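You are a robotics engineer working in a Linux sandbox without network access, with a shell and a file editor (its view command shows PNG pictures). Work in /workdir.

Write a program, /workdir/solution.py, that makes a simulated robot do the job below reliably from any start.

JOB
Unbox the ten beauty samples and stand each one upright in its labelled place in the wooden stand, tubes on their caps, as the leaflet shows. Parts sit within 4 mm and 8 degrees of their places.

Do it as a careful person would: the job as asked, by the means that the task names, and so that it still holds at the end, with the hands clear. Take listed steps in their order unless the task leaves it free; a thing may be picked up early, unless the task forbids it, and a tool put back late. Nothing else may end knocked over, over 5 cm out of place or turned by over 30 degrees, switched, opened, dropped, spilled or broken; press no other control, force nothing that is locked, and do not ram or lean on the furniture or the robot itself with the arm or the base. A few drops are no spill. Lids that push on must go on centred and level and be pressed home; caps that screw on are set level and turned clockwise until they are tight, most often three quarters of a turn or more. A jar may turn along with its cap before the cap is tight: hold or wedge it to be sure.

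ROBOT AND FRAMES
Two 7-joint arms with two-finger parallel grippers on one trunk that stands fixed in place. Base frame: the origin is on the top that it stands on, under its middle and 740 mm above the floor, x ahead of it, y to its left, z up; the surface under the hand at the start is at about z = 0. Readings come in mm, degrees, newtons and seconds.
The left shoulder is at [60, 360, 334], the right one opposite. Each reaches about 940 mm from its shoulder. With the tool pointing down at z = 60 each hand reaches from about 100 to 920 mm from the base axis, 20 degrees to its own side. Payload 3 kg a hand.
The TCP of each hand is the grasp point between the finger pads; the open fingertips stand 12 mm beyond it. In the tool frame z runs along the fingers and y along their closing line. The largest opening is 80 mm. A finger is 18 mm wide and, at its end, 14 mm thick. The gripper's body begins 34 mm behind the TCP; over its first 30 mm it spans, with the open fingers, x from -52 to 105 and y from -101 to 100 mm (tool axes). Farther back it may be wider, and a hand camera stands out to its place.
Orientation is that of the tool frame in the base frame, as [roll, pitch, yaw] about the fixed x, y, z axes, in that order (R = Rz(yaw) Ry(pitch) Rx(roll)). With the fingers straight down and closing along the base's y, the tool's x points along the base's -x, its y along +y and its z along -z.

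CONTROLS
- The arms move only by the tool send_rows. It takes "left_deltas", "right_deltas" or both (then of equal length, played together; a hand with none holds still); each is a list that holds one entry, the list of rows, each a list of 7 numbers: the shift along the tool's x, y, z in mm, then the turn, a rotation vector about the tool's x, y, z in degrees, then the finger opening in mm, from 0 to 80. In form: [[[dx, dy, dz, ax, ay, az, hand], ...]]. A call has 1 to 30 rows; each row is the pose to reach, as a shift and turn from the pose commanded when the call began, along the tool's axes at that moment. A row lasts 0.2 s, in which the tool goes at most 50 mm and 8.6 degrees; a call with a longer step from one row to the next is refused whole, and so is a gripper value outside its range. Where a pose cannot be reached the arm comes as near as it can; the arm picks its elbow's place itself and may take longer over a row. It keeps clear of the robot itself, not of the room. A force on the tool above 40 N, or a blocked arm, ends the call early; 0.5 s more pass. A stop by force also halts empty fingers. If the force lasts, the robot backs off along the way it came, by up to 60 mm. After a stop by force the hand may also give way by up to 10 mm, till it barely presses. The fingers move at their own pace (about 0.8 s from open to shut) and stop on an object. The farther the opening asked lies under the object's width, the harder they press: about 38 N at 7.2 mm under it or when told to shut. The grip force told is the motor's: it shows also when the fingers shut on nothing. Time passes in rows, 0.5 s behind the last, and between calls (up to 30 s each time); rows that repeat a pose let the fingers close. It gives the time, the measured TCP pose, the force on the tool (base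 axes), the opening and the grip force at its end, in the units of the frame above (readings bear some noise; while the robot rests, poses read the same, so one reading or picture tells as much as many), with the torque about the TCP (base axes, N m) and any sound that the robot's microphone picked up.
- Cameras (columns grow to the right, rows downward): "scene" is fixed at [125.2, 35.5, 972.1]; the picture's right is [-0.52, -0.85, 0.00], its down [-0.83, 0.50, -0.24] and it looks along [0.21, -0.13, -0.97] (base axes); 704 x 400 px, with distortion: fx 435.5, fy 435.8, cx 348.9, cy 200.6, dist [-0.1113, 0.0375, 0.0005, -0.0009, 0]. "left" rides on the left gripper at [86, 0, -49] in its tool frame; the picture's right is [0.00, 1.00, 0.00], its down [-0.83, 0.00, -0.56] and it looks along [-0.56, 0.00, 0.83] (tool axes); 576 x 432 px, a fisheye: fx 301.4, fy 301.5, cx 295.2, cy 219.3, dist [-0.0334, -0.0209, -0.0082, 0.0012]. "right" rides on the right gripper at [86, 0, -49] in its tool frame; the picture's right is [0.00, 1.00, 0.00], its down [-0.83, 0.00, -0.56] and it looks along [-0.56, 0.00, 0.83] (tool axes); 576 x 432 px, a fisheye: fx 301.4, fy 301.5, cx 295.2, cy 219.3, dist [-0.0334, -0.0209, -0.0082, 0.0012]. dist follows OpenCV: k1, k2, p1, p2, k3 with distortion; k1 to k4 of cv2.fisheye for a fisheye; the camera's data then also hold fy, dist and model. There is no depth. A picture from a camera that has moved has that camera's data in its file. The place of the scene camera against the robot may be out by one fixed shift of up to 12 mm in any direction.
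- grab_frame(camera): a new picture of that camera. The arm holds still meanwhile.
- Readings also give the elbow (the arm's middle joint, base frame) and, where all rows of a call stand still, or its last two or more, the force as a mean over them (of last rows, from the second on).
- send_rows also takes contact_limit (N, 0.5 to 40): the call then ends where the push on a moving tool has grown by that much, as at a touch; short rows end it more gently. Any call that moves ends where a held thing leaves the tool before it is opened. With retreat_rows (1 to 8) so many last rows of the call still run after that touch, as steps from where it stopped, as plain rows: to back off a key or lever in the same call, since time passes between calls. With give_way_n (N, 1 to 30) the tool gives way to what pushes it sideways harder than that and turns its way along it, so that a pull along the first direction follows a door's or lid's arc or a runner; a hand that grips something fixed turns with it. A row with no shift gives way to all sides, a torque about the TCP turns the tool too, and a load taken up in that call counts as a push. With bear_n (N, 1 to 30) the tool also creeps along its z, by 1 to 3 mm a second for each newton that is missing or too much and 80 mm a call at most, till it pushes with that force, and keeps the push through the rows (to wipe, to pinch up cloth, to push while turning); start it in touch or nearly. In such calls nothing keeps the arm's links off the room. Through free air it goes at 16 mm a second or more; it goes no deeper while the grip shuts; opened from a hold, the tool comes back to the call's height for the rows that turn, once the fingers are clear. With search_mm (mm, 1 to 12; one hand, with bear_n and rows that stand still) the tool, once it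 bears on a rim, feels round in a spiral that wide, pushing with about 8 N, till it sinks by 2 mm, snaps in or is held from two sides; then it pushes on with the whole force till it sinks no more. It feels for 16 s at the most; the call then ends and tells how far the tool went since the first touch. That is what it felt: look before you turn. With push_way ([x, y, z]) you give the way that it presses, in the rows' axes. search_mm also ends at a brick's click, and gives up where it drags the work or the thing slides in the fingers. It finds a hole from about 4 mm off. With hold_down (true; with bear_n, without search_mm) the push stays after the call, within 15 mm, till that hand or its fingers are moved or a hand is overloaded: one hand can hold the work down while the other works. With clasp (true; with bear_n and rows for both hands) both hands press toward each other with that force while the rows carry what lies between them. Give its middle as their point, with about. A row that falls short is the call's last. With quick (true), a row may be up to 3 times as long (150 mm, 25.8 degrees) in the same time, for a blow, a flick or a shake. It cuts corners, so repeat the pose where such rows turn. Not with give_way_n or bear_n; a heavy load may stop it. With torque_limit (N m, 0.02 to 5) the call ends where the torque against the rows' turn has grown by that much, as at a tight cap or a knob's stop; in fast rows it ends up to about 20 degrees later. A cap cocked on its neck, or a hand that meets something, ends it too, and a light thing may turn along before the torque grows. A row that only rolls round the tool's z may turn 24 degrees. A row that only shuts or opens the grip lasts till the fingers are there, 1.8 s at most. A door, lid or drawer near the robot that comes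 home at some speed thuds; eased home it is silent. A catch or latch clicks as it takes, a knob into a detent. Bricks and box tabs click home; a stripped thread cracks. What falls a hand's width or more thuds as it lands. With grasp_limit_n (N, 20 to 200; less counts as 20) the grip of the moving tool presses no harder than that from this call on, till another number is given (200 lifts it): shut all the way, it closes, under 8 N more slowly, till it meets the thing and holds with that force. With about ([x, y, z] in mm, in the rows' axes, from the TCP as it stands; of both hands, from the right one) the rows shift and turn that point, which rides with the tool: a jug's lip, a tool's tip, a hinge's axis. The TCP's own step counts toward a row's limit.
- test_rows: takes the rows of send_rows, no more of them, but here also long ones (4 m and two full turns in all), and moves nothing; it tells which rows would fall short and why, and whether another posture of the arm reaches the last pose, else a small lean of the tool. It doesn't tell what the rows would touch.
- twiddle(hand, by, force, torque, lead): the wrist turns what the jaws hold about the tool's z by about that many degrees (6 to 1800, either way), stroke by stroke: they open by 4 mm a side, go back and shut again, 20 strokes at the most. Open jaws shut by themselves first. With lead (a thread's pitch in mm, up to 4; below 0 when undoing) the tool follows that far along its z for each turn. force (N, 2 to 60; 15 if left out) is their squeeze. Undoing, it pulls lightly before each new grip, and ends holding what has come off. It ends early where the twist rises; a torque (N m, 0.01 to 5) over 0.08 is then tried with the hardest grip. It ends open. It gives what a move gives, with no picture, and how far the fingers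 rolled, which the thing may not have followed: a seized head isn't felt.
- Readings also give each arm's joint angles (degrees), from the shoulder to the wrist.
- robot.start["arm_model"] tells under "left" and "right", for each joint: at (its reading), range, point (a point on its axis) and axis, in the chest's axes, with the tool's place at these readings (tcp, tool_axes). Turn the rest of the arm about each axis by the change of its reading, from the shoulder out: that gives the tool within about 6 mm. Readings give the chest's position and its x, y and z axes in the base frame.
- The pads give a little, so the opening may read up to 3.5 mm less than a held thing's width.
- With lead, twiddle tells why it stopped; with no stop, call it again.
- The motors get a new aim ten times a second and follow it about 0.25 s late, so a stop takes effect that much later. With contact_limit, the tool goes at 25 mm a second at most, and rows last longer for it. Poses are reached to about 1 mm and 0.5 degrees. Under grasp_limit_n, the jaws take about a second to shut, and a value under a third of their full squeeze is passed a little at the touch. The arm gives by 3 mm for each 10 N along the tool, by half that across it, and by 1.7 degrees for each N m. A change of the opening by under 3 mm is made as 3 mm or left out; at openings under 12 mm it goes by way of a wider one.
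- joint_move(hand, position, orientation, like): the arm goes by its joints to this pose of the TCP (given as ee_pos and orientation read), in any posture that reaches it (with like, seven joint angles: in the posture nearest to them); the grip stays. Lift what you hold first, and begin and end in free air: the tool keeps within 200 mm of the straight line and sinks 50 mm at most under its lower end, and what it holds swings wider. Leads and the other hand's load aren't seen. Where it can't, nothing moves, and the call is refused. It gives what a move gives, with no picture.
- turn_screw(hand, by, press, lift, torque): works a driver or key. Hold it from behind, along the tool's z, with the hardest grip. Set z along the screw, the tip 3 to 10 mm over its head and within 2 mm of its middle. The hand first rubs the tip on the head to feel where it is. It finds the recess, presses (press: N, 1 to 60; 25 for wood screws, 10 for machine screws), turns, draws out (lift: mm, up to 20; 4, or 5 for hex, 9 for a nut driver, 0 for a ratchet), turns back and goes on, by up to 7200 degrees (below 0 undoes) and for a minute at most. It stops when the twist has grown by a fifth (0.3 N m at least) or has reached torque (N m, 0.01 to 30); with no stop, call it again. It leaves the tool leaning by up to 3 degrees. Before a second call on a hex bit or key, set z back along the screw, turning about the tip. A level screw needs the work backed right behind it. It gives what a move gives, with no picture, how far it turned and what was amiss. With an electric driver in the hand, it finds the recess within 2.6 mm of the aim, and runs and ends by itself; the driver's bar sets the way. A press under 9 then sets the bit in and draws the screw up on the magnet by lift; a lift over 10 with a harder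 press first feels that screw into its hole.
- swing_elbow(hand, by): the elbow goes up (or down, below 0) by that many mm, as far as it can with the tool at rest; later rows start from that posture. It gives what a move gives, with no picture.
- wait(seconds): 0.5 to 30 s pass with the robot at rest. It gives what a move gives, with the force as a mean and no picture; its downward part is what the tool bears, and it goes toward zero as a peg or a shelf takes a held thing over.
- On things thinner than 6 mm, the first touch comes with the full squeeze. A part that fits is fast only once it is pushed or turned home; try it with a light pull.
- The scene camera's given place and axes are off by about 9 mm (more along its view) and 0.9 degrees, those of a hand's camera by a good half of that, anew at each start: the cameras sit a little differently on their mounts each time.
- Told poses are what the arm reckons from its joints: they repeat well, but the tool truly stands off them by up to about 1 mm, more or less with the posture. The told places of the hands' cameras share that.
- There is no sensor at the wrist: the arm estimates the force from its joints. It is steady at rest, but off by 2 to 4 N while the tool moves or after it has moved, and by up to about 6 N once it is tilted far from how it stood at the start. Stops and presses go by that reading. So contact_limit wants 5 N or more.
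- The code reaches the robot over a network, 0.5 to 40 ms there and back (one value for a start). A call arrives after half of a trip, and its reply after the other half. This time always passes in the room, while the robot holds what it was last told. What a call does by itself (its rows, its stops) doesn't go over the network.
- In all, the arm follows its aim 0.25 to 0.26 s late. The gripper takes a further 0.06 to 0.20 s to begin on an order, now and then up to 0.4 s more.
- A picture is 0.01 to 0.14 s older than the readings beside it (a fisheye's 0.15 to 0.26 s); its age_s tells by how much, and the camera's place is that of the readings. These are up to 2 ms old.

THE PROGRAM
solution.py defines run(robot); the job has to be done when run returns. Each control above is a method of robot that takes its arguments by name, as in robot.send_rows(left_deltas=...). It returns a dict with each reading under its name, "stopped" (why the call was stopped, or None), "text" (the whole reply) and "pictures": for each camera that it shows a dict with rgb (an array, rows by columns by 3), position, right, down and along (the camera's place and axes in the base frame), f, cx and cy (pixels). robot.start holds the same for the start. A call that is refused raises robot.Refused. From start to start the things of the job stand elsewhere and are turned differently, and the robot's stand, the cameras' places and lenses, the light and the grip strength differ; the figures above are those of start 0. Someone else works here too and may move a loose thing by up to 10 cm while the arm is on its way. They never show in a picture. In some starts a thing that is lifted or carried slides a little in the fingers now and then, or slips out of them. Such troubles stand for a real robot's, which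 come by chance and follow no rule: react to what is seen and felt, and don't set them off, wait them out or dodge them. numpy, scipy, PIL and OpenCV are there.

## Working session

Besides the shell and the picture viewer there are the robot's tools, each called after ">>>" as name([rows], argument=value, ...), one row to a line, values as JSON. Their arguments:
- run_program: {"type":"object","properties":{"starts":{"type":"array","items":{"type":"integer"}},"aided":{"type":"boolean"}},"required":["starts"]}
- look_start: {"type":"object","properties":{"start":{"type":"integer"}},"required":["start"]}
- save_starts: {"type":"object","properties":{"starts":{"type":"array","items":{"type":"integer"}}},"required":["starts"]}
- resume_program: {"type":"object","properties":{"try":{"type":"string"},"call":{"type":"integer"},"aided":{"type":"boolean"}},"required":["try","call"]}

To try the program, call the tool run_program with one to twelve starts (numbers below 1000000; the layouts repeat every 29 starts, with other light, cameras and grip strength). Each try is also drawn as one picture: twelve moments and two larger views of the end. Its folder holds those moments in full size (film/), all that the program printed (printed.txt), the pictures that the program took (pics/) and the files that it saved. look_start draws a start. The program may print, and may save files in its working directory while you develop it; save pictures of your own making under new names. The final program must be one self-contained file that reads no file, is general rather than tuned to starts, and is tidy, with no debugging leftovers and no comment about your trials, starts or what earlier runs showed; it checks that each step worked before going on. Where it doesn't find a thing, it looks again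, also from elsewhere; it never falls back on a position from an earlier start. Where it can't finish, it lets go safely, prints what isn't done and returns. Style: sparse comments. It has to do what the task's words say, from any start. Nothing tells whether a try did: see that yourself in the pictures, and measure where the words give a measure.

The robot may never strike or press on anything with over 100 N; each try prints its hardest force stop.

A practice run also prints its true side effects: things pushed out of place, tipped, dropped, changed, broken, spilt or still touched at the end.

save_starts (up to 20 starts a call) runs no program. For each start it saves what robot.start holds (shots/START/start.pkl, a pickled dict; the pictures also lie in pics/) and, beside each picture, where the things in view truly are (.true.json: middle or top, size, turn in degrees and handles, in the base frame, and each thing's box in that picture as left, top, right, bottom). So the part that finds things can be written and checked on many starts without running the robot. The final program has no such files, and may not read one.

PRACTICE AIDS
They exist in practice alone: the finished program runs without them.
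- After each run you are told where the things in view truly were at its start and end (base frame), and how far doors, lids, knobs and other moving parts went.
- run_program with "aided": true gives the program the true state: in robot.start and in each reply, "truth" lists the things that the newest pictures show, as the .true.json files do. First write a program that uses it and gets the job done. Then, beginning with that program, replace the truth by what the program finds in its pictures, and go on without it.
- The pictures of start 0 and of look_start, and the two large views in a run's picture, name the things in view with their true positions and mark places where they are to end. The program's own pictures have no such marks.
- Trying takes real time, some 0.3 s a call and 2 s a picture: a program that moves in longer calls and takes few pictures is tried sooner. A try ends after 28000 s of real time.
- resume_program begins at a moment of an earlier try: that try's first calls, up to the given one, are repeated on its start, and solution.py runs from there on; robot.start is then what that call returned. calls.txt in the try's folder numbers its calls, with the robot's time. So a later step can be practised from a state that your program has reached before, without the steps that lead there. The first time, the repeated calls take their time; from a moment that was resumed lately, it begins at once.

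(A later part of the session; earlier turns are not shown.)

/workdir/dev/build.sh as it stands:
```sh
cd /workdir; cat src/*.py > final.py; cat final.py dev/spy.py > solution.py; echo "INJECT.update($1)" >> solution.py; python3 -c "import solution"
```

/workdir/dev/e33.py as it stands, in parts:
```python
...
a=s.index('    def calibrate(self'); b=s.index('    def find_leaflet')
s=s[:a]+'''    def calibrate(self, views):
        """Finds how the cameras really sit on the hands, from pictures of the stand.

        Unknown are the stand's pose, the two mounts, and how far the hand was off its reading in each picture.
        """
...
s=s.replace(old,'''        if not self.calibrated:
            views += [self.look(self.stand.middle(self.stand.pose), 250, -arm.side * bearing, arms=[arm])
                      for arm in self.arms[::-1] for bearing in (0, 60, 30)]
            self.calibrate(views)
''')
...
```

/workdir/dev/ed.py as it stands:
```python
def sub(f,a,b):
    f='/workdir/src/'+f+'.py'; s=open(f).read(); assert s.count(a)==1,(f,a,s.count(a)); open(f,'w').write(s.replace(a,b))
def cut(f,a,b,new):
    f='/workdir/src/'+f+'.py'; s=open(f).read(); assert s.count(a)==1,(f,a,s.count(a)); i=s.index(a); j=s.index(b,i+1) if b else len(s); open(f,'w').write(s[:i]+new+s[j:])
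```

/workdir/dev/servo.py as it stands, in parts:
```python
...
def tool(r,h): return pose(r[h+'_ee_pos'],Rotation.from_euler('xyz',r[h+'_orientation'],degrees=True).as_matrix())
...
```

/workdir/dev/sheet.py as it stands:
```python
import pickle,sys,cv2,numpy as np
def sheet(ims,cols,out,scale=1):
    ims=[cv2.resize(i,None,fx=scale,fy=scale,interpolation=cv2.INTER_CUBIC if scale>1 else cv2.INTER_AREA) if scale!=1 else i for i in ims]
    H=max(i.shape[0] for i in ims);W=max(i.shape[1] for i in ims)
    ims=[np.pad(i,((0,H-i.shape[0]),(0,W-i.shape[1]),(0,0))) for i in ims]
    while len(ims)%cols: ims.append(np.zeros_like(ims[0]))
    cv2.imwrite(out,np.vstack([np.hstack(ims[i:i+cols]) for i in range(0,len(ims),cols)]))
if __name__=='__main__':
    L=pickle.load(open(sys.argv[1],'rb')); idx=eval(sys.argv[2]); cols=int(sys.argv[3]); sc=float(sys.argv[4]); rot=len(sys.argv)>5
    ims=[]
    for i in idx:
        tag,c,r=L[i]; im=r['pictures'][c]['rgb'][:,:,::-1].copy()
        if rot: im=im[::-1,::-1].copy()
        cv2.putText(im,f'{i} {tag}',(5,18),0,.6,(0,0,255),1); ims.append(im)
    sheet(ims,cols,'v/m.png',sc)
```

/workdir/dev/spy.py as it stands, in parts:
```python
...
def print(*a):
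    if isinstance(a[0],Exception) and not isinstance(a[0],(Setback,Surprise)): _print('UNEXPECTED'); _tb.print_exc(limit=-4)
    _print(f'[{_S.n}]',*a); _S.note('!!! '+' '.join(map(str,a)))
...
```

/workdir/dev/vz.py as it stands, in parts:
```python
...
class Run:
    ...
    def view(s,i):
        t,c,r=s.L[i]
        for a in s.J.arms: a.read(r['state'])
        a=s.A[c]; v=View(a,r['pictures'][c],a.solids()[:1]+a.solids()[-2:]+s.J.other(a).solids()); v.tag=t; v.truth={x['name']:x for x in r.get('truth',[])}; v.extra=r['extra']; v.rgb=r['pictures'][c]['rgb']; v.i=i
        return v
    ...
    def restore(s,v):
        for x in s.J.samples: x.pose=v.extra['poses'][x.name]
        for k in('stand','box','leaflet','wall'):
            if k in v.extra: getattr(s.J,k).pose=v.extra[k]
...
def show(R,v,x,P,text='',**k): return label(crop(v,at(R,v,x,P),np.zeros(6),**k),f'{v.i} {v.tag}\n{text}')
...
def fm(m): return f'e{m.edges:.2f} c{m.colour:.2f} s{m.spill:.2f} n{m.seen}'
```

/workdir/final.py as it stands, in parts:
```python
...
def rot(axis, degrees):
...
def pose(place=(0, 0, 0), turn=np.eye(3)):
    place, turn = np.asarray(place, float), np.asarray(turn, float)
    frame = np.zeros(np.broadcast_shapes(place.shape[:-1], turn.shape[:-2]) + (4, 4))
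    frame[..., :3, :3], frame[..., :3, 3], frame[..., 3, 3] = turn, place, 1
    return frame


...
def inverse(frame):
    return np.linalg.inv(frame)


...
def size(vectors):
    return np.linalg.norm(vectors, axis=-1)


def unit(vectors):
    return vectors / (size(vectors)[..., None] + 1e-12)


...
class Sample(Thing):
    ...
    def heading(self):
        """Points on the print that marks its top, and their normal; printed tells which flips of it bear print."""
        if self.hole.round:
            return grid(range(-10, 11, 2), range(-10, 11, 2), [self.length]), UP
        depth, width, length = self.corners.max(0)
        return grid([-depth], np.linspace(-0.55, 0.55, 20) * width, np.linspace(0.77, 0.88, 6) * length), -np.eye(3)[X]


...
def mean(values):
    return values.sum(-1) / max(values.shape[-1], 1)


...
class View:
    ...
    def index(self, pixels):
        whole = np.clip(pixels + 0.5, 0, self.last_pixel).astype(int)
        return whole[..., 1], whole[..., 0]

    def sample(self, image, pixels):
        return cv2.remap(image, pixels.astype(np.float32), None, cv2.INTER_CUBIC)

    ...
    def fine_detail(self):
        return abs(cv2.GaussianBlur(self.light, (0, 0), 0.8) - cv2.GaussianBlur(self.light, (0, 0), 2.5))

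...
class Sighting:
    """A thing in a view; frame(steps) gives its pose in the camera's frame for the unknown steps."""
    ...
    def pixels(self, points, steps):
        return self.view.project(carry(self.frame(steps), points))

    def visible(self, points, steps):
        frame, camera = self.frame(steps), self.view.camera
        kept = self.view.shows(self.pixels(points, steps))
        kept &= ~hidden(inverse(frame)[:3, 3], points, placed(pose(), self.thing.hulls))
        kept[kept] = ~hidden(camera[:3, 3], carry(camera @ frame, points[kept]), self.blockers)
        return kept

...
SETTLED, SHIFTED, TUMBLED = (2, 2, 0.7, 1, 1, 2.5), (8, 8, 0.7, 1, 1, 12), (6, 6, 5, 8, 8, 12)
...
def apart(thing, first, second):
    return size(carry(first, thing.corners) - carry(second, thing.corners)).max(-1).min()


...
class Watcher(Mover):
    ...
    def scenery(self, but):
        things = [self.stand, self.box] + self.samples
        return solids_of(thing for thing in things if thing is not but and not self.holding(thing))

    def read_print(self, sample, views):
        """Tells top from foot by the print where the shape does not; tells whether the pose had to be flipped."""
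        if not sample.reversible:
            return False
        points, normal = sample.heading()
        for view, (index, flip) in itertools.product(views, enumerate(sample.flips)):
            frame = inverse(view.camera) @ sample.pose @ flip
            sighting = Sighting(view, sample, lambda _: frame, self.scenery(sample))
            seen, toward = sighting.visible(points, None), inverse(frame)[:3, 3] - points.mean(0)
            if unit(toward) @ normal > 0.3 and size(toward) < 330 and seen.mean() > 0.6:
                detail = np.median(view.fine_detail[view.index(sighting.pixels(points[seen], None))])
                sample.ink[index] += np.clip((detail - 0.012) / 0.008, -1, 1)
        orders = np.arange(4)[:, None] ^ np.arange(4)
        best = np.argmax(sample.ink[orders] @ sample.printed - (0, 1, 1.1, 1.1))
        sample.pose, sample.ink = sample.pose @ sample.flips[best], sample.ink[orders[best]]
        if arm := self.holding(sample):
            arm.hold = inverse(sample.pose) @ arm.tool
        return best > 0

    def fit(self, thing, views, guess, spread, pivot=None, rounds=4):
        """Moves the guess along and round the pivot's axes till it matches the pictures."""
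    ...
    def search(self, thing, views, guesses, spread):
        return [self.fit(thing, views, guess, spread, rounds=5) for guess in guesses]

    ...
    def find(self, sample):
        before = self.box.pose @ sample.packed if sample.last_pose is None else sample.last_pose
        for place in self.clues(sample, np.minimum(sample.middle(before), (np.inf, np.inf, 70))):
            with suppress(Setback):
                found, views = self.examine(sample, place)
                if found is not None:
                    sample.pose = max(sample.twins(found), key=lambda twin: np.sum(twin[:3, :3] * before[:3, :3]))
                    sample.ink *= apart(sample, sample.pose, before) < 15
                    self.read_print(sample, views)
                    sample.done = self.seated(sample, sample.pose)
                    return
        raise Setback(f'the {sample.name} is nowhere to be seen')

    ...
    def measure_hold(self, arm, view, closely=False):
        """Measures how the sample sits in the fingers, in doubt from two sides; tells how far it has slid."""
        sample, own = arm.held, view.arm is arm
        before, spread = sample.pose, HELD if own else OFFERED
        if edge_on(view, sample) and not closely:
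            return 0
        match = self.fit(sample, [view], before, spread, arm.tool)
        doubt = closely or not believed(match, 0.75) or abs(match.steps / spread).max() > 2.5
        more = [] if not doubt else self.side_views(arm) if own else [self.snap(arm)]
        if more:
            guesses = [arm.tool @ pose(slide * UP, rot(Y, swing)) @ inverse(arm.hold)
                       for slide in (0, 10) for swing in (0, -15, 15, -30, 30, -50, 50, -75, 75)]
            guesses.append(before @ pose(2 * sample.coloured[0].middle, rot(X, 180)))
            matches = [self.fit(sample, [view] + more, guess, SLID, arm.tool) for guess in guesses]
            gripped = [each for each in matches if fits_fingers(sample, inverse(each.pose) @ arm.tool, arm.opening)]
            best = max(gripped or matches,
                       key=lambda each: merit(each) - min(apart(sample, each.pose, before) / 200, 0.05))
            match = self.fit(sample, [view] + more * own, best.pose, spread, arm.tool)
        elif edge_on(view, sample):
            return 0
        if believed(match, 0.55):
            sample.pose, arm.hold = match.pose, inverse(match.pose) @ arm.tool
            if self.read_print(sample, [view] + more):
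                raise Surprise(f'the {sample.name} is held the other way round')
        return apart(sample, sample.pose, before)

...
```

>>> run_program(starts=[314,254,305,246,325,326], aided=true)

```text
start 314: the program ran to its end; ended at 890 s after 518 calls; force stops 0; side effects: none; picture: runs/037_start314/film.png
truly, at the start (base frame, mm): large taming cream sachet middle [446.0, 310.0, 54.0], turned -90.0 degrees; small taming cream sachet middle [446.0, 130.0, 44.0], turned -90.0 degrees; dry shampoo can middle [444.0, 217.0, 57.0], turned -90.0 degrees; mint mask tube middle [295.0, 315.0, 33.0], turned -90.0 degrees; mini hand cream tube middle [294.0, 137.0, 32.0], turned -90.0 degrees; square polish bottle middle [384.0, 125.0, 38.0], turned -90.0 degrees; scent vial middle [386.0, 325.0, 36.0], turned -90.0 degrees; square lipstick middle [384.0, 190.0, 39.0], turned -90.0 degrees; lip balm pot middle [384.0, 260.0, 23.0], turned -90.0 degrees; serum carton middle [293.0, 225.0, 34.0], turned -90.0 degrees; sample stand leaflet middle [620.0, 19.0, 133.0], turned -93.0 degrees; open july box middle [356.0, 225.0, 17.0], turned -90.0 degrees; sample stand middle [356.0, -120.0, 23.0], turned -90.0 degrees
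truly, at the end (base frame, mm): large taming cream sachet middle [400.0, -22.0, 76.0], turned -90.0 degrees; small taming cream sachet middle [401.0, -108.0, 66.0], turned -90.0 degrees; dry shampoo can middle [402.0, -177.0, 79.0], turned -89.0 degrees; mint mask tube middle [402.0, -238.0, 74.0], turned -93.0 degrees; mini hand cream tube middle [326.0, 3.0, 51.0], turned -89.0 degrees; square polish bottle middle [326.0, -50.0, 42.0], turned -91.0 degrees; scent vial middle [326.0, -96.0, 40.0], turned -89.0 degrees; square lipstick middle [326.0, -138.0, 43.0], turned -87.0 degrees; lip balm pot middle [327.0, -187.0, 27.0], turned -90.0 degrees; serum carton middle [326.0, -242.0, 46.0], turned -90.0 degrees
[157] 157 feel_for_hole<insert<_insert<put<_bring2 row 2 (right hand): it sank and bears again, or is held fro {'the right tool went since the first touch': [-0.3, 1.1, -19.4]}
[418] the serum carton has slid in the fingers
[425] the serum carton has slid in the fingers
[448] the serum carton has slid in the fingers
[518] All ten samples stand in their places.
[518] real 640 cpu 165 pics 113 t 890.1 refused 0 MB 331

start 254: the program ran to its end; ended at 628 s after 390 calls; force stops 0; side effects: none; picture: runs/037_start254/film.png
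truly, at the start (base frame, mm): large taming cream sachet middle [396.0, 160.0, 54.0], turned -90.0 degrees; small taming cream sachet middle [396.0, -20.0, 44.0], turned -90.0 degrees; dry shampoo can middle [394.0, 67.0, 57.0], turned -90.0 degrees; mint mask tube middle [245.0, 165.0, 33.0], turned -90.0 degrees; mini hand cream tube middle [244.0, -13.0, 32.0], turned -90.0 degrees; square polish bottle middle [334.0, -25.0, 38.0], turned -90.0 degrees; scent vial middle [336.0, 175.0, 36.0], turned -90.0 degrees; square lipstick middle [334.0, 40.0, 39.0], turned -90.0 degrees; lip balm pot middle [334.0, 110.0, 23.0], turned -90.0 degrees; serum carton middle [243.0, 75.0, 34.0], turned -90.0 degrees; sample stand leaflet middle [577.0, -72.0, 133.0], turned -90.0 degrees; sample stand middle [306.0, -270.0, 23.0], turned -90.0 degrees; open july box middle [306.0, 75.0, 17.0], turned -90.0 degrees
truly, at the end (base frame, mm): large taming cream sachet middle [351.0, -173.0, 76.0], turned -90.0 degrees; small taming cream sachet middle [351.0, -258.0, 66.0], turned -90.0 degrees; dry shampoo can middle [352.0, -328.0, 79.0], turned -89.0 degrees; mint mask tube middle [352.0, -388.0, 74.0], turned -90.0 degrees; mini hand cream tube middle [276.0, -147.0, 51.0], turned -89.0 degrees; square polish bottle middle [276.0, -199.0, 42.0], turned -90.0 degrees; scent vial middle [276.0, -246.0, 40.0], turned -93.0 degrees; square lipstick middle [277.0, -288.0, 43.0], turned -90.0 degrees; lip balm pot middle [276.0, -337.0, 27.0], turned -87.0 degrees; serum carton middle [276.0, -392.0, 46.0], turned -90.0 degrees
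[390] All ten samples stand in their places.
[390] real 456 cpu 103 pics 85 t 628.4 refused 0 MB 334

start 305: the program ran to its end; ended at 802 s after 474 calls; force stops 0; side effects: none; picture: runs/037_start305/film.png
truly, at the start (base frame, mm): large taming cream sachet middle [396.0, 110.0, 54.0], turned -90.0 degrees; small taming cream sachet middle [396.0, -70.0, 44.0], turned -90.0 degrees; dry shampoo can middle [394.0, 17.0, 57.0], turned -90.0 degrees; mint mask tube middle [245.0, 115.0, 33.0], turned -90.0 degrees; mini hand cream tube middle [244.0, -63.0, 32.0], turned -90.0 degrees; square polish bottle middle [334.0, -75.0, 38.0], turned -90.0 degrees; scent vial middle [336.0, 125.0, 36.0], turned -90.0 degrees; square lipstick middle [302.0, -137.0, 35.0], turned 75.0 degrees; lip balm pot middle [334.0, 60.0, 23.0], turned -90.0 degrees; serum carton middle [243.0, 25.0, 34.0], turned -90.0 degrees; sample stand leaflet middle [570.0, -261.0, 133.0], turned -87.0 degrees; open july box middle [306.0, 25.0, 17.0], turned -90.0 degrees; sample stand middle [306.0, -320.0, 23.0], turned -90.0 degrees
truly, at the end (base frame, mm): large taming cream sachet middle [350.0, -222.0, 76.0], turned -90.0 degrees; small taming cream sachet middle [351.0, -308.0, 66.0], turned -90.0 degrees; dry shampoo can middle [353.0, -377.0, 79.0], turned -87.0 degrees; mint mask tube middle [352.0, -438.0, 74.0], turned -91.0 degrees; mini hand cream tube middle [276.0, -197.0, 51.0], turned -87.0 degrees; square polish bottle middle [276.0, -249.0, 42.0], turned -92.0 degrees; scent vial middle [276.0, -296.0, 40.0], turned -90.0 degrees; square lipstick middle [276.0, -338.0, 43.0], turned 89.0 degrees; lip balm pot middle [276.0, -387.0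, 27.0], turned -90.0 degrees; serum carton middle [276.0, -442.0, 46.0], turned 90.0 degrees
[101] 101 swing<travel<_travel<arrange<trying<put<_bring2  {'heard': 'thud'}
[110] the small sachet has slid in the fingers
[473] All ten samples stand in their places.
[473] real 555 cpu 136 pics 99 t 801.6 refused 1 MB 333

start 246: the program ran to its end; ended at 625 s after 396 calls; force stops 0; side effects: none; picture: runs/037_start246/film.png
truly, at the start (base frame, mm): large taming cream sachet middle [396.0, 260.0, 54.0], turned -90.0 degrees; small taming cream sachet middle [396.0, 80.0, 44.0], turned -90.0 degrees; dry shampoo can middle [394.0, 167.0, 57.0], turned -90.0 degrees; mint mask tube middle [245.0, 265.0, 33.0], turned -90.0 degrees; mini hand cream tube middle [244.0, 87.0, 32.0], turned -90.0 degrees; square polish bottle middle [283.0, 8.0, 34.0], turned 122.0 degrees; scent vial middle [336.0, 275.0, 36.0], turned -90.0 degrees; square lipstick middle [334.0, 140.0, 39.0], turned -90.0 degrees; lip balm pot middle [334.0, 210.0, 23.0], turned -90.0 degrees; serum carton middle [243.0, 175.0, 34.0], turned -90.0 degrees; sample stand leaflet middle [568.0, -67.0, 133.0], turned -91.0 degrees; sample stand middle [306.0, -170.0, 23.0], turned -90.0 degrees
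truly, at the end (base frame, mm): large taming cream sachet middle [350.0, -71.0, 76.0], turned -90.0 degrees; small taming cream sachet middle [350.0, -157.0, 66.0], turned -90.0 degrees; dry shampoo can middle [352.0, -228.0, 79.0], turned -91.0 degrees; mint mask tube middle [352.0, -288.0, 74.0], turned -90.0 degrees; mini hand cream tube middle [276.0, -47.0, 51.0], turned -89.0 degrees; square polish bottle middle [276.0, -99.0, 42.0], turned 179.0 degrees; scent vial middle [276.0, -146.0, 40.0], turned -88.0 degrees; square lipstick middle [276.0, -188.0, 43.0], turned -90.0 degrees; lip balm pot middle [277.0, -237.0, 27.0], turned -86.0 degrees; serum carton middle [276.0, -293.0, 46.0], turned -90.0 degrees
[392] All ten samples stand in their places.
[392] real 466 cpu 120 pics 86 t 625.4 refused 4 MB 331

start 325: the program ran to its end; ended at 557 s after 369 calls; force stops 0; side effects: none; picture: runs/037_start325/film.png
truly, at the start (base frame, mm): large taming cream sachet middle [396.0, 210.0, 54.0], turned -90.0 degrees; small taming cream sachet middle [396.0, 30.0, 44.0], turned -90.0 degrees; dry shampoo can middle [394.0, 117.0, 57.0], turned -90.0 degrees; mint mask tube middle [245.0, 215.0, 33.0], turned -90.0 degrees; mini hand cream tube middle [244.0, 37.0, 32.0], turned -90.0 degrees; square polish bottle middle [334.0, 25.0, 38.0], turned -90.0 degrees; scent vial middle [336.0, 225.0, 36.0], turned -90.0 degrees; square lipstick middle [334.0, 90.0, 39.0], turned -90.0 degrees; lip balm pot middle [334.0, 160.0, 23.0], turned -90.0 degrees; serum carton middle [243.0, 125.0, 34.0], turned -90.0 degrees; sample stand leaflet middle [568.0, -55.0, 133.0], turned -91.0 degrees; open july box middle [306.0, 125.0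, 17.0], turned -90.0 degrees; sample stand middle [306.0, -220.0, 23.0], turned -90.0 degrees
truly, at the end (base frame, mm): large taming cream sachet middle [350.0, -122.0, 76.0], turned -90.0 degrees; small taming cream sachet middle [350.0, -209.0, 66.0], turned -90.0 degrees; dry shampoo can middle [351.0, -278.0, 79.0], turned -92.0 degrees; mint mask tube middle [352.0, -338.0, 74.0], turned -90.0 degrees; mini hand cream tube middle [276.0, -97.0, 51.0], turned -89.0 degrees; square polish bottle middle [276.0, -149.0, 42.0], turned -91.0 degrees; scent vial middle [276.0, -196.0, 40.0], turned -89.0 degrees; square lipstick middle [275.0, -239.0, 43.0], turned -90.0 degrees; lip balm pot middle [276.0, -287.0, 27.0], turned -90.0 degrees; serum carton middle [276.0, -342.0, 46.0], turned -90.0 degrees
[369] All ten samples stand in their places.
[369] real 432 cpu 98 pics 84 t 557.3 refused 0 MB 332

start 326: the program ran to its end; ended at 729 s after 449 calls; force stops 0; side effects: none; picture: runs/037_start326/film.png
truly, at the start (base frame, mm): large taming cream sachet middle [446.0, 210.0, 54.0], turned -90.0 degrees; small taming cream sachet middle [446.0, 30.0, 44.0], turned -90.0 degrees; dry shampoo can middle [444.0, 117.0, 57.0], turned -90.0 degrees; mint mask tube middle [295.0, 215.0, 33.0], turned -90.0 degrees; mini hand cream tube middle [294.0, 37.0, 32.0], turned -90.0 degrees; square polish bottle middle [384.0, 25.0, 38.0], turned -90.0 degrees; scent vial middle [386.0, 225.0, 36.0], turned -90.0 degrees; square lipstick middle [384.0, 90.0, 39.0], turned -90.0 degrees; lip balm pot middle [384.0, 160.0, 23.0], turned -90.0 degrees; serum carton middle [293.0, 125.0, 34.0], turned -90.0 degrees; sample stand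 leaflet middle [612.0, -29.0, 133.0], turned -91.0 degrees; sample stand middle [356.0, -220.0, 23.0], turned -90.0 degrees; open july box middle [356.0, 125.0, 17.0], turned -90.0 degrees
truly, at the end (base frame, mm): large taming cream sachet middle [400.0, -122.0, 76.0], turned -90.0 degrees; small taming cream sachet middle [401.0, -207.0, 66.0], turned -90.0 degrees; dry shampoo can middle [402.0, -279.0, 79.0], turned -90.0 degrees; mint mask tube middle [402.0, -338.0, 74.0], turned -89.0 degrees; mini hand cream tube middle [326.0, -97.0, 51.0], turned -90.0 degrees; square polish bottle middle [326.0, -149.0, 42.0], turned -91.0 degrees; scent vial middle [326.0, -197.0, 40.0], turned -88.0 degrees; square lipstick middle [326.0, -238.0, 43.0], turned -89.0 degrees; lip balm pot middle [326.0, -288.0, 27.0], turned -93.0 degrees; serum carton middle [325.0, -342.0, 46.0], turned 90.0 degrees
[344] 344 swing<travel<_travel<arrange<hand_over<_bring2 stopped (right hand): the held thing left the tool; the commanded pose {'heard': 'thud'}
[344] the serum carton left the fingers
[366] 366 rise<_rise2<take<_bring2 row 8 (right hand): the held thing left the tool; the comma 
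[366] the serum carton left the fingers
[409] the serum carton is held the other way round
[449] All ten samples stand in their places.
[449] real 541 cpu 134 pics 98 t 729.4 refused 0 MB 509
```

```bash
cd /workdir; for r in 037_start305 034_start305 037_start326; do echo $r; grep -s "==.*carton\|plan_meeting\|!!!" runs/$r/trace.txt | tail -14 | cut -c1-150; done; ls runs/037_start305
```

```text
037_start305
!!! 101 swing<travel<_travel<arrange<trying<put<_bring2  {'heard': 'thud'}
!!! the small sachet has slid in the fingers
  == plan_meeting right -> [90 24 88  0  0] 1.1s
  == plan_meeting right -> [ 0  0 68  0  0] 1.4s
  == plan_take serum carton -> l[   0 -100   26    6    0] 3.6s
  == plan_put serum carton -> None 0.0s
  == plan_meeting left -> None 0.6s
  == plan_take serum carton -> l[   0 -100   26    8    0] 2.3s
  == plan_put serum carton -> None 0.0s
  == plan_meeting left -> [270  72  62   0   0] 0.9s
  == plan_put serum carton -> r[270.  72.  62.  -0.   0.] drop 0 0.0s
!!! All ten samples stand in their places.
!!! real 555 cpu 136 pics 99 t 801.6 refused 1 MB 333
034_start305
037_start326
!!! the serum carton left the fingers
  == plan_take serum carton -> r[  0 -90  26   6   0] 5.0s
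!!! 366 rise<_rise2<take<_bring2 row 8 (right hand): the held thing left the tool; the comma 
!!! the serum carton left the fingers
  == plan_take serum carton -> r[  90 -110   26    3    0] 4.0s
  == plan_put serum carton -> None 0.0s
  == plan_meeting right -> [ 0  0 62  0  0] 1.8s
  == plan_put serum carton -> l[ 0.  0. 62. -0.  0.] drop 0 0.0s
!!! the serum carton is held the other way round
  == plan_put serum carton -> None 0.0s
  == plan_meeting left -> [270  72  62   0   0] 1.3s
  == plan_put serum carton -> r[270.  72.  62.  -0.   0.] drop 0 0.0s
!!! All ten samples stand in their places.
!!! real 541 cpu 134 pics 98 t 729.4 refused 0 MB 509
calls.pkl
calls.txt
film
film.png
log.pkl
pics
printed.txt
solution.py
trace.txt
```

```bash
cd /workdir; grep "carton" runs/037_start305/trace.txt | grep -v "search<" | grep -n "fit\|==" | tail -32 | cut -c1-200 | awk '!/measure_hold.* v2/ || NR%6==0'; grep "inspect.*carton" runs/037_start326/trace.txt | cut -c1-200; cat dev/ends.py
```

```text
32:    fit identify<examine<find serum carton v2 e1.00 c0.81 s0.05 n241 [ 0.   0.  -0.1 -0.3 -0.5  0. ] at[250.2  -9.7  33.9] err[ 0.2  0.3 -0.1] tilt90/90
33:  == plan_take serum carton -> l[   0 -100   26    8    0] 2.3s
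34:    fit sight<take<_bring2 serum carton v1 e1.00 c0.59 s0.01 n240 [-1.   0.5  1.7  0.3  0.6  0.2] at[249.2  -9.2  35.6] err[-0.8  0.8  1.6] tilt90/90
35:    fit measure_hold<take<_bring2 serum carton v1 e0.95 c0.47 s0.27 n219 [-0.7  0.5  0.9 -0.1  0.1 -0. ] at[249.8  -8.7 174.1] err[-0.2  0.3  1.1] tilt90/90
36:  == plan_put serum carton -> None 0.0s
37:    fit measure_hold<hand_over<_bring2 serum carton v1 e0.94 c0.62 s0.55 n196 [ 1.3 -0.4  1.3 -0.6 -0.2 -0.2] at[392.1 -22.9 298.9] err[ 1.1  0.1 -0.1] tilt90/90
38:  == plan_put serum carton -> r[270.  72.  62.  -0.   0.] drop 0 0.0s
39:    fit measure_hold<align<put serum carton v1 e1.00 c0.74 s0.33 n98 [ 0.5  0.1 -0.8 -0.2  3.1 -0.1] at[ 275.5 -441.1  203.5] err[-0.5  0.9 -0.5] tilt3/180
40:    fit measure_hold<align<put serum carton v1 e1.00 c0.69 s0.18 n98 [ 0.2  0.1  0.1 -0.1  1.  -0.3] at[ 275.6 -442.    91.8] err[ 0.6  1.  -0.2] tilt1/177
41:    fit measure_hold<align<put serum carton v1 e1.00 c0.84 s0.25 n98 [ 0.   0.1  0.1 -0.1  0.3 -0.3] at[ 276.5 -442.3   91.5] err[ 0.5  1.7 -0.5] tilt1/176
43:    fit measure_hold<align<put serum carton v2 e0.88 c0.69 s0.50 n379 [-0.  -0.6 -1.4  0.4  8.7  2.7] at[ 274.6 -446.5   92.3] err[-1.4 -2.5  0.3] tilt7/176
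49:    fit measure_hold<align<put serum carton v2 e0.87 c0.75 s0.43 n158 [ -1.9  -0.3   1.9  -0.  -17.7   0.8] at[ 276.1 -464.6  114.2] err[  0.1 -20.6  22.2] tilt93/176
55:    fit measure_hold<align<put serum carton v2 e0.46 c0.47 s0.33 n412 [-0.7  0.8 -6.4  0.6 10.1 -3.6] at[ 277.5 -423.7   96.5] err[ 1.5 20.3  4.5] tilt40/176
61:    fit measure_hold<align<put serum carton v2 e0.97 c0.70 s0.41 n245 [ 0. -0. -0.  0.  0.  0.] at[ 275.7 -444.5   92.2] err[-0.3 -0.5  0.2] tilt3/176
62:    fit inspect<put<_bring2 serum carton v1 e1.00 c0.87 s0.07 n72 [ 0.1 -0.   0.2  0.2  0.1  0. ] at[ 276.  -442.8   45.8] err[ 0.  -0.8 -0.2] tilt0/180
63:    fit inspect<check_all serum carton v3 e0.93 c0.53 s0.36 n289 [ 0.9 -0.4 -0.3 -0.4 -0.1 -0.1] at[ 276.8 -443.2   45.4] err[ 0.8 -1.2 -0.6] tilt0/180
    fit inspect<put<_bring2 serum carton v1 e1.00 c0.70 s0.00 n134 [-0.   0.9 -0.   0.  -0.5  0.2] at[ 325.5 -342.2   45.4] err[ 0.5 -0.2 -0.6] tilt1/0
    fit inspect<check_all serum carton v3 e0.92 c0.65 s0.44 n309 [-0.2 -0.   0.6 -0.9 -0.6 -0.7] at[ 325.3 -343.1   46. ] err[ 0.3 -1.1  0. ] tilt1/0
import sys,glob,cv2,numpy as np
ims=[]
for d in sorted(glob.glob(f'runs/{sys.argv[1]}_start*')):
    fs=sorted(f for f in glob.glob(d+'/pics/*.png') if 'scene' not in f)
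    im=cv2.imread(fs[-2])[::-1,::-1][80:300,110:450]
    im=cv2.resize(im,None,fx=1.35,fy=1.35,interpolation=cv2.INTER_CUBIC); im=cv2.convertScaleAbs(im,alpha=200/np.percentile(im,92))
    cv2.putText(im,d.split('start')[1],(3,18),0,.6,(0,0,255),2); ims.append(im)
while len(ims)%3: ims.append(ims[0]*0)
cv2.imwrite('v/a.png',np.vstack([np.hstack(ims[i:i+3]) for i in range(0,len(ims),3)]))
```

```bash
cd /workdir; n=$(grep -n "plan_take serum" runs/037_start305/trace.txt | head -1 | cut -d: -f1); sed -n "$n,\$p" runs/037_start305/trace.txt | grep -v "search<" | grep -v "swing<\| v2 .*measure_hold" | head -60 | cut -c1-190; grep "fit survey.*carton" runs/037_start305/trace.txt | cut -c1-190
```

```text
  == plan_take serum carton -> l[   0 -100   26    6    0] 3.6s
366 t608.7 send l set_fingers<snap<take<_bring2 p[229.9  24.7 180.8] q[ 69 -15  -6 162 -21  30  82] F[0.1, -0.5, -1.1] op41.2  
367 PIC 80 l snap<take<_bring2
368 t610.3 send l go<take<_bring2 p[230.5  24.6 111.8] q[ 65  -1  -4 162 -32  16  92] F[-1.7, 0.6, -0.5] op41.2  
369 t611.0 send l set_fingers<snap<sight<take<_bring2 p[230.5  24.6 111.9] q[ 65  -1  -4 162 -32  16  92] F[-1.6, 0.5, -0.4] op41.2  
370 PIC 81 l snap<sight<take<_bring2
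    fit sight<take<_bring2 serum carton v1 e0.99 c0.57 s0.01 n240 [-0.5  0.8  0.3  0.3  0.3 -0. ] at[242.2  25.7  36. ] err[-0.8  0.7  2. ] tilt90/90
371 t612.3 send l go<take<_bring2 p[229.3  26.2  81.4] q[ 64   6  -5 160 -40  12  98] F[-0.3, -0.7, -0.1] op41.2  
372 t614.6 send l close_on<take<_bring2 p[229.8  25.7  42.4] q[ 68  15 -11 156 -54   6 111] F[-0.2, -0.3, -0.7] op41.2  
373 t616.4 send l grip<close_on<take<_bring2 p[229.8  25.8  42.3] q[ 68  15 -12 156 -54   6 111] F[-0.3, -0.3, -0.4] op31.4  
374 t618.5 send l rise<_rise2<take<_bring2 p[229.2  25.7 181.4] q[ 67 -15  -3 162 -19  30  80] F[-0.3, -0.4, -0.5] op31.0  
375 t619.2 send l set_fingers<snap<take<_bring2 p[229.5  25.7 181.5] q[ 67 -15  -3 162 -19  30  80] F[-0.5, -0.9, -0.2] op31.0  
376 PIC 82 l snap<take<_bring2
    fit measure_hold<take<_bring2 serum carton v1 e0.51 c0.36 s0.17 n213 [ 0.4 -0.3  1.3  2.  -4.3  2.6] at[242.2  24.6 175.1] err[-0.8 -1.4 10.1] tilt86/101
379 t626.4 send r set_fingers<snap<side_views<measure_hold<take<_bring2 p[336.9  81.7 309. ] q[  49    8    6  110    8   81 -157] F[0.5, -0.5, -0.3] op79.9  
380 PIC 83 r snap<side_views<measure_hold<take<_bring2
    fit tie<side_views<measure_hold stand v1 e0.93 c0.70 s0.01 n573 [ 2.5 -1.9  0.6 -0.1 -0.2  0.2] at[ 308.  -321.2   23.4] err[ 2.  -1.2  0.4] tilt0/0
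    fit measure_hold<take<_bring2 serum carton v2 e0.89 c0.51 s0.36 n363 [-1.   0.6  7.3  0.2 10.4 -0.1] at[242.9  26.3 166.3] err[-0.1  0.3  1.3] tilt101/101
    fit measure_hold<take<_bring2 serum carton v2 e0.51 c0.54 s0.38 n346 [-0.3 -0.2  1.1  1.4  5.6  1.6] at[243.2  25.  176.5] err[ 0.2 -1.  11.5] tilt81/101
    fit measure_hold<take<_bring2 serum carton v2 e0.89 c0.51 s0.36 n363 [-1.   0.6  7.3  0.2 -4.6 -0.1] at[242.9  26.3 166.3] err[-0.1  0.3  1.3] tilt101/101
    fit measure_hold<take<_bring2 serum carton v2 e0.51 c0.54 s0.38 n348 [-0.3 -0.1  1.1  1.2 20.6  1.8] at[243.2  25.  176.5] err[ 0.2 -1.  11.5] tilt81/101
    fit measure_hold<take<_bring2 serum carton v2 e0.53 c0.52 s0.40 n241 [ 6.4 -0.  16.   0.9  6.7  1.9] at[232.2  25.2 152.4] err[-10.8  -0.8 -12.6] tilt127/101
    fit measure_hold<take<_bring2 serum carton v2 e0.50 c0.53 s0.43 n226 [ 8.2  0.5 -2.  -0.2 -3.7  0.1] at[233.3  26.2 188.7] err[-9.7  0.2 23.7] tilt37/101
    fit measure_hold<take<_bring2 serum carton v2 e0.58 c0.52 s0.28 n240 [  7.4   0.5  16.3   0.2 -11.1  -0.4] at[230.8  26.1 151.6] err[-12.2   0.1 -13.4] tilt129/101
    fit measure_hold<take<_bring2 serum carton v2 e0.57 c0.52 s0.44 n204 [ 6.1 -0.9 -0.   1.   6.8 -0. ] at[233.7  24.9 189.9] err[-9.3 -1.1 24.9] tilt22/101
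    fit measure_hold<take<_bring2 serum carton v2 e0.33 c0.61 s0.27 n378 [ 10.7   0.5  10.3   0.1 -35.5   0.3] at[226.5  26.1 157. ] err[-16.5   0.1  -8. ] tilt130/101
    fit measure_hold<take<_bring2 serum carton v2 e0.89 c0.52 s0.36 n363 [-2.8  0.7 -2.5  0.2 10.4 -0.1] at[242.9  26.3 166.3] err[-0.1  0.3  1.3] tilt101/101
    fit measure_hold<take<_bring2 serum carton v2 e0.63 c0.51 s0.32 n344 [ 5.5  0.8 -5.8 -0.1 23.7 -1.4] at[232.1  26.8 168.8] err[-10.9   0.8   3.8] tilt99/101
    fit measure_hold<take<_bring2 serum carton v2 e0.89 c0.51 s0.36 n363 [-0.2  0.7 -2.7  0.2 -4.6 -0.1] at[242.9  26.3 166.3] err[-0.1  0.3  1.3] tilt101/101
    fit measure_hold<take<_bring2 serum carton v2 e0.45 c0.51 s0.35 n340 [  0.6  -0.5 -12.8  -0.6  23.1  -0.6] at[237.5  25.5 179.8] err[-5.5 -0.5 14.8] tilt84/101
    fit measure_hold<take<_bring2 serum carton v2 e0.89 c0.51 s0.36 n363 [  2.4   0.6  -2.1   0.2 -19.6  -0.1] at[242.9  26.3 166.3] err[-0.1  0.3  1.3] tilt101/101
    fit measure_hold<take<_bring2 serum carton v2 e0.55 c0.51 s0.53 n224 [ 6.3 -1.2 -9.  -0.1 -5.5  1. ] at[236.4  24.2 186.6] err[-6.6 -1.8 21.6] tilt35/101
    fit measure_hold<take<_bring2 serum carton v2 e0.53 c0.54 s0.25 n376 [  7.8  -0.4   4.3  -1.5 -13.   -0.7] at[232.7  25.9 154.4] err[-10.3  -0.1 -10.6] tilt128/101
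    fit measure_hold<take<_bring2 serum carton v2 e0.57 c0.52 s0.45 n203 [ 5.  -0.8 -9.9  1.   6.8 -0. ] at[233.7  24.9 189.8] err[-9.3 -1.1 24.8] tilt22/101
    fit measure_hold<take<_bring2 serum carton v2 e0.39 c0.54 s0.27 n384 [ 11.6   0.4   7.   -0.9 -35.2   1.6] at[232.   26.4 152.9] err[-11.    0.4 -12.1] tilt130/101
    fit measure_hold<take<_bring2 serum carton v2 e0.89 c0.54 s0.35 n389 [-1.   0.6  7.3  0.2 10.4 -0.1] at[242.9  26.3 166.3] err[-0.1  0.3  1.3] tilt79/101
    fit measure_hold<take<_bring2 serum carton v2 e0.89 c0.54 s0.35 n389 [ 0.  0. -0.  0.  0. -0.] at[242.9  26.3 166.3] err[-0.1  0.3  1.3] tilt79/101
  == plan_put serum carton -> None 0.0s
  == plan_meeting left -> None 0.6s
  == plan_rest left -> l[179.7  69.6  53.5  11.6  -4.3] drop 0 0.3s
384 t642.3 send l set_fingers<snap<set_down<_bring2 p[265.7  -9.7 213.2] q[  69   -5  -14  142   19   56 -137] F[-2.1, 0.9, 0.1] op31.0  
385 PIC 84 l snap<set_down<_bring2
    fit measure_hold<set_down<_bring2 serum carton v1 e0.98 c0.48 s0.19 n219 [ 0.3 -0.1 -0.2  0.1 -0.3  0.2] at[250.  -10.3 201. ] err[-0.  -0.3  1. ] tilt90/90
386 t648.9 send l set_down<_bring2 p[265.5  -9.1  73.4] q[  67   15   -9  142   33   38 -151] F[-1.6, 1.1, 0.3] op31.0  
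387 t652.2 send l lower<set_down<_bring2 p[265.7  -9.8  47.5] q[  66   20   -7  141   36   35 -154] F[-3.1, 2.0, 1.3] op31.0 stopped in row 14 (left hand): CONTACT; the commanded pose now li
388 t653.1 send l set_fingers<release<set_down<_bring2 p[265.7  -9.8  47.4] q[  66   20   -7  141   36   35 -154] F[-2.9, 2.2, 0.3] op40.9  
389 t655.2 send l rise<_rise2<release<set_down<_bring2 p[265.7  -9.5 180.2] q[  65   -1   -9  143   22   51 -140] F[-2.8, 1.3, -1.2] op40.9  
394 t665.7 send r set_fingers<snap<look<around<examine<find<_bring2 p[226.8 -26.1 199.5] q[ 49 -14  14 154  10  48  20] F[1.1, -0.1, -0.8] op79.9  
395 PIC 85 r snap<look<around<examine<find<_bring2
400 t676.3 send l set_fingers<snap<look<around<examine<find<_bring2 p[226.3   6.7 199.6] q[ 53 -10  10 151   8  48  22] F[-2.0, 0.6, -0.4] op79.9  
401 PIC 86 l snap<look<around<examine<find<_bring2
    fit identify<examine<find serum carton v2 e0.33 c0.26 s0.32 n431 [ 5.2 -3.3  0.9  1.2  0.2  4.4] at[247.2  21.8  36.3] err[-2.8 31.8  2.3] tilt90/90
    fit identify<examine<find serum carton v2 e0.36 c0.52 s0.65 n23 [ 0.8  0.1  0.  -0.   0.1 -2.6] at[ 276.4 -441.8   45.3] err[  26.4 -431.8   11.3] tilt0/90
    fit identify<examine<find serum carton v2 e0.39 c0.46 s0.58 n27 [  1.5   0.6  -0.3  -0.3   0.  -18.5] at[ 277.1 -441.3   45. ] err[  27.1 -431.3   11. ] tilt0/90
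    fit identify<examine<find serum carton v2 e0.24 c0.55 s0.65 n25 [-0.1 -0.   0.  -0.   0.2 -7.3] at[ 275.5 -441.9   45.3] err[  25.5 -431.9   11.3] tilt0/90
    fit identify<examine<find serum carton v2 e0.14 c0.54 s0.61 n28 [-1.  -0.3  0.2  0.   0.1 -1.2] at[ 274.6 -442.2   45.5] err[  24.6 -432.2   11.5] tilt0/90
    fit identify<examine<find serum carton v2 e1.00 c0.81 s0.05 n241 [ 0.   0.  -0.1 -0.3 -0.5  0. ] at[250.2  -9.7  33.9] err[ 0.2  0.3 -0.1] tilt90/90
  == plan_take serum carton -> l[   0 -100   26    8    0] 2.3s
403 t684.6 send l set_fingers<snap<take<_bring2 p[237.   -9.4 183.1] q[ 57 -10   9 156 -17  30  80] F[-0.1, 0.4, -0.5] op40.6  
404 PIC 87 l snap<take<_bring2
    fit survey<_bring2 serum carton v12 e0.96 c0.76 s0.25 n1126 [ 0.7 -0.2  0.3 -0.  -0.1 -0.1] at[242.7  24.9  35.7] err[-0.3 -0.1  1.7] tilt90/90
```

```bash
cd /workdir; cat > dev/t72.py <<'E'
from vz import *
R=Run(sys.argv[1]); J=R.J; s=J.samples[9]; ims=[]
for i in range(int(sys.argv[2]),len(R.L)):
    v=R.view(i); R.restore(v)
    if v.extra['held']==s.name: s.pose=v.tool@inverse(v.extra['hold'])
    if s.pose is None: s.pose=v.extra['last'][s.name]
    m=J.fit(s,[v],s.pose,SHIFTED); P=m.pose if m.edges>.8 else s.pose
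    pts,n=s.heading(); out=[]
    for k,flip in enumerate(s.flips):
        fr=inverse(v.camera)@P@flip; sg=Sighting(v,s,lambda _:fr,J.scenery(s)); seen=sg.visible(pts,None); tw=inverse(fr)[:3,3]-pts.mean(0)
        if unit(tw)@n>0.1 and seen.any(): out.append(f'{k}: cos{unit(tw)@n:.2f} d{size(tw):.0f} seen{seen.mean():.2f} det{np.median(v.fine_detail[v.index(sg.pixels(pts[seen],None))]):.3f}')
    print(i,v.tag[:24],fm(m),out)
    ims.append(show(R,v,s,P,over=False,H=240,W=200,gain=1))
while len(ims)%7: ims.append(ims[0]*0)
cv2.imwrite('v/a.png',np.vstack([np.hstack(ims[i:i+7]) for i in range(0,len(ims),7)]))
E
dev/py dev/t72.py 037_start305 80
```

```text
80 take<_bring2 e1.00 c0.78 s0.01 n240 ['0: cos0.78 d212 seen1.00 det0.017', '2: cos0.89 d186 seen1.00 det0.005']
81 sight<take<_bring2 e0.99 c0.57 s0.01 n240 ['0: cos0.60 d163 seen1.00 det0.014', '2: cos0.77 d128 seen1.00 det0.003']
82 take<_bring2 e0.45 c0.36 s0.15 n219 ['0: cos0.22 d133 seen1.00 det0.002', '2: cos0.34 d86 seen1.00 det0.009']
83 side_views<measure_hold< e0.72 c0.57 s0.55 n155 ['0: cos0.60 d226 seen1.00 det0.052', '2: cos0.52 d261 seen0.99 det0.117']
84 set_down<_bring2 e0.97 c0.48 s0.19 n219 ['0: cos0.20 d91 seen1.00 det0.004', '2: cos0.13 d139 seen1.00 det0.087']
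85 look<around<examine<find e1.00 c0.85 s0.08 n220 ['0: cos0.86 d243 seen1.00 det0.003', '2: cos0.93 d225 seen1.00 det0.023']
86 look<around<examine<find e1.00 c0.78 s0.02 n213 ['0: cos0.86 d250 seen1.00 det0.002', '2: cos0.93 d232 seen1.00 det0.016']
87 take<_bring2 e1.00 c0.76 s0.01 n240 ['0: cos0.79 d214 seen1.00 det0.003', '2: cos0.90 d188 seen1.00 det0.018']
88 sight<take<_bring2 e1.00 c0.59 s0.01 n240 ['0: cos0.60 d162 seen1.00 det0.004', '2: cos0.77 d127 seen1.00 det0.018']
89 take<_bring2 e0.95 c0.47 s0.27 n219 ['0: cos0.23 d135 seen1.00 det0.006', '2: cos0.36 d89 seen1.00 det0.007']
90 hand_over<_bring2 e0.94 c0.62 s0.55 n196 []
91 align<put<_bring2 e1.00 c0.74 s0.32 n98 []
92 align<put<_bring2 e1.00 c0.69 s0.18 n98 []
93 align<put<_bring2 e1.00 c0.85 s0.25 n98 []
94 side_views<measure_hold< e0.96 c0.60 s0.47 n149 ['3: cos0.37 d270 seen1.00 det0.008']
95 put<_bring2 e1.00 c0.87 s0.07 n72 []
96 look<check_all e0.96 c0.48 s0.42 n77 ['0: cos0.11 d286 seen1.00 det0.016']
97 look<check_all e0.94 c0.52 s0.42 n105 ['0: cos0.22 d255 seen1.00 det0.012']
98 look<check_all e0.95 c0.58 s0.29 n112 ['0: cos0.14 d227 seen1.00 det0.010']
```

View /workdir/v/a.png

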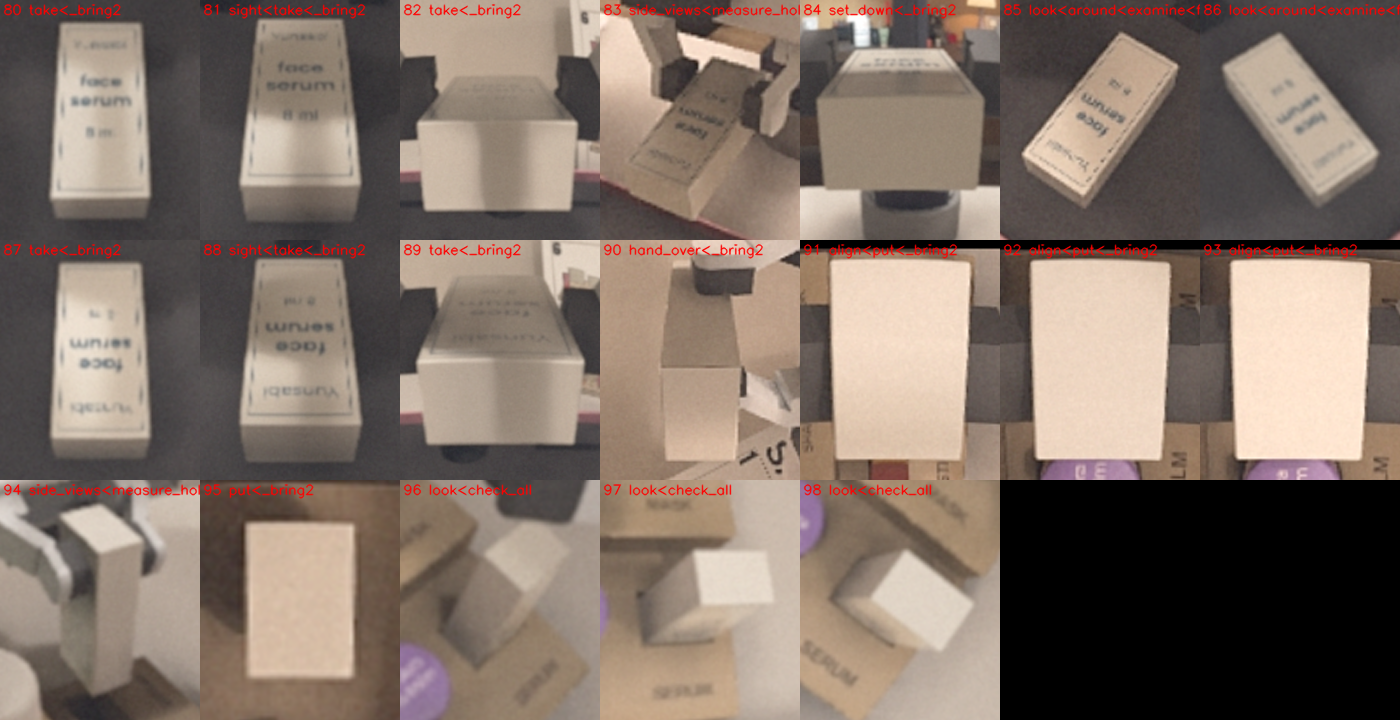

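```bash
cd /workdir; cat > dev/e35.py <<'E'
from ed import *
sub('g_watch','''            guesses.append(before @ pose(2 * sample.coloured[0].middle, rot(X, 180)))
''','''            guesses += [] if sample.reversible else [before @ pose(2 * sample.coloured[0].middle, rot(X, 180))]
''')
sub('g_watch',"sample.pose @ sample.flips[best], sample.ink[orders[best]]","sample.pose @ sample.flips[best], sample.ink[orders[best]].clip(-3, 3)")
sub('g_watch',"sample.ink *= apart(sample, sample.pose, before) < 15","sample.ink *= 0.5 if apart(sample, sample.pose, before) < 15 else 0")
E
cd dev; ./py e35.py; cd ..; cat > dev/flips.py <<'E'
import glob,re,sys
n=0
for f in sorted(glob.glob(f'runs/{sys.argv[1]}*/trace.txt')):
    last={}; mis=set()
    for l in open(f):
        if (m:=re.search(r'fit (inspect|measure_hold|sight)\S* (.*?) v(\d+) e(\S+).* tilt(\d+)/(\d+)',l)):
            a,b=int(m[5]),int(m[6])
            if m[1]=='inspect': last[m[2]]=(a,b)
    n+=1; bad={k:v for k,v in last.items() if abs(v[0]-v[1])>9}
    if bad: print(f,bad)
print(n,'runs')
E
dev/py dev/flips.py 0[123]
```

```text
runs/014_start31/trace.txt {'large sachet': (4, 68)}
runs/037_start305/trace.txt {'serum carton': (0, 180)}
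133 runs
```

```bash
cd /workdir; sh dev/build.sh; dev/py dev/lint.py | tail -1
```

```text
2092 lines; >120: 0 >130: 0
```

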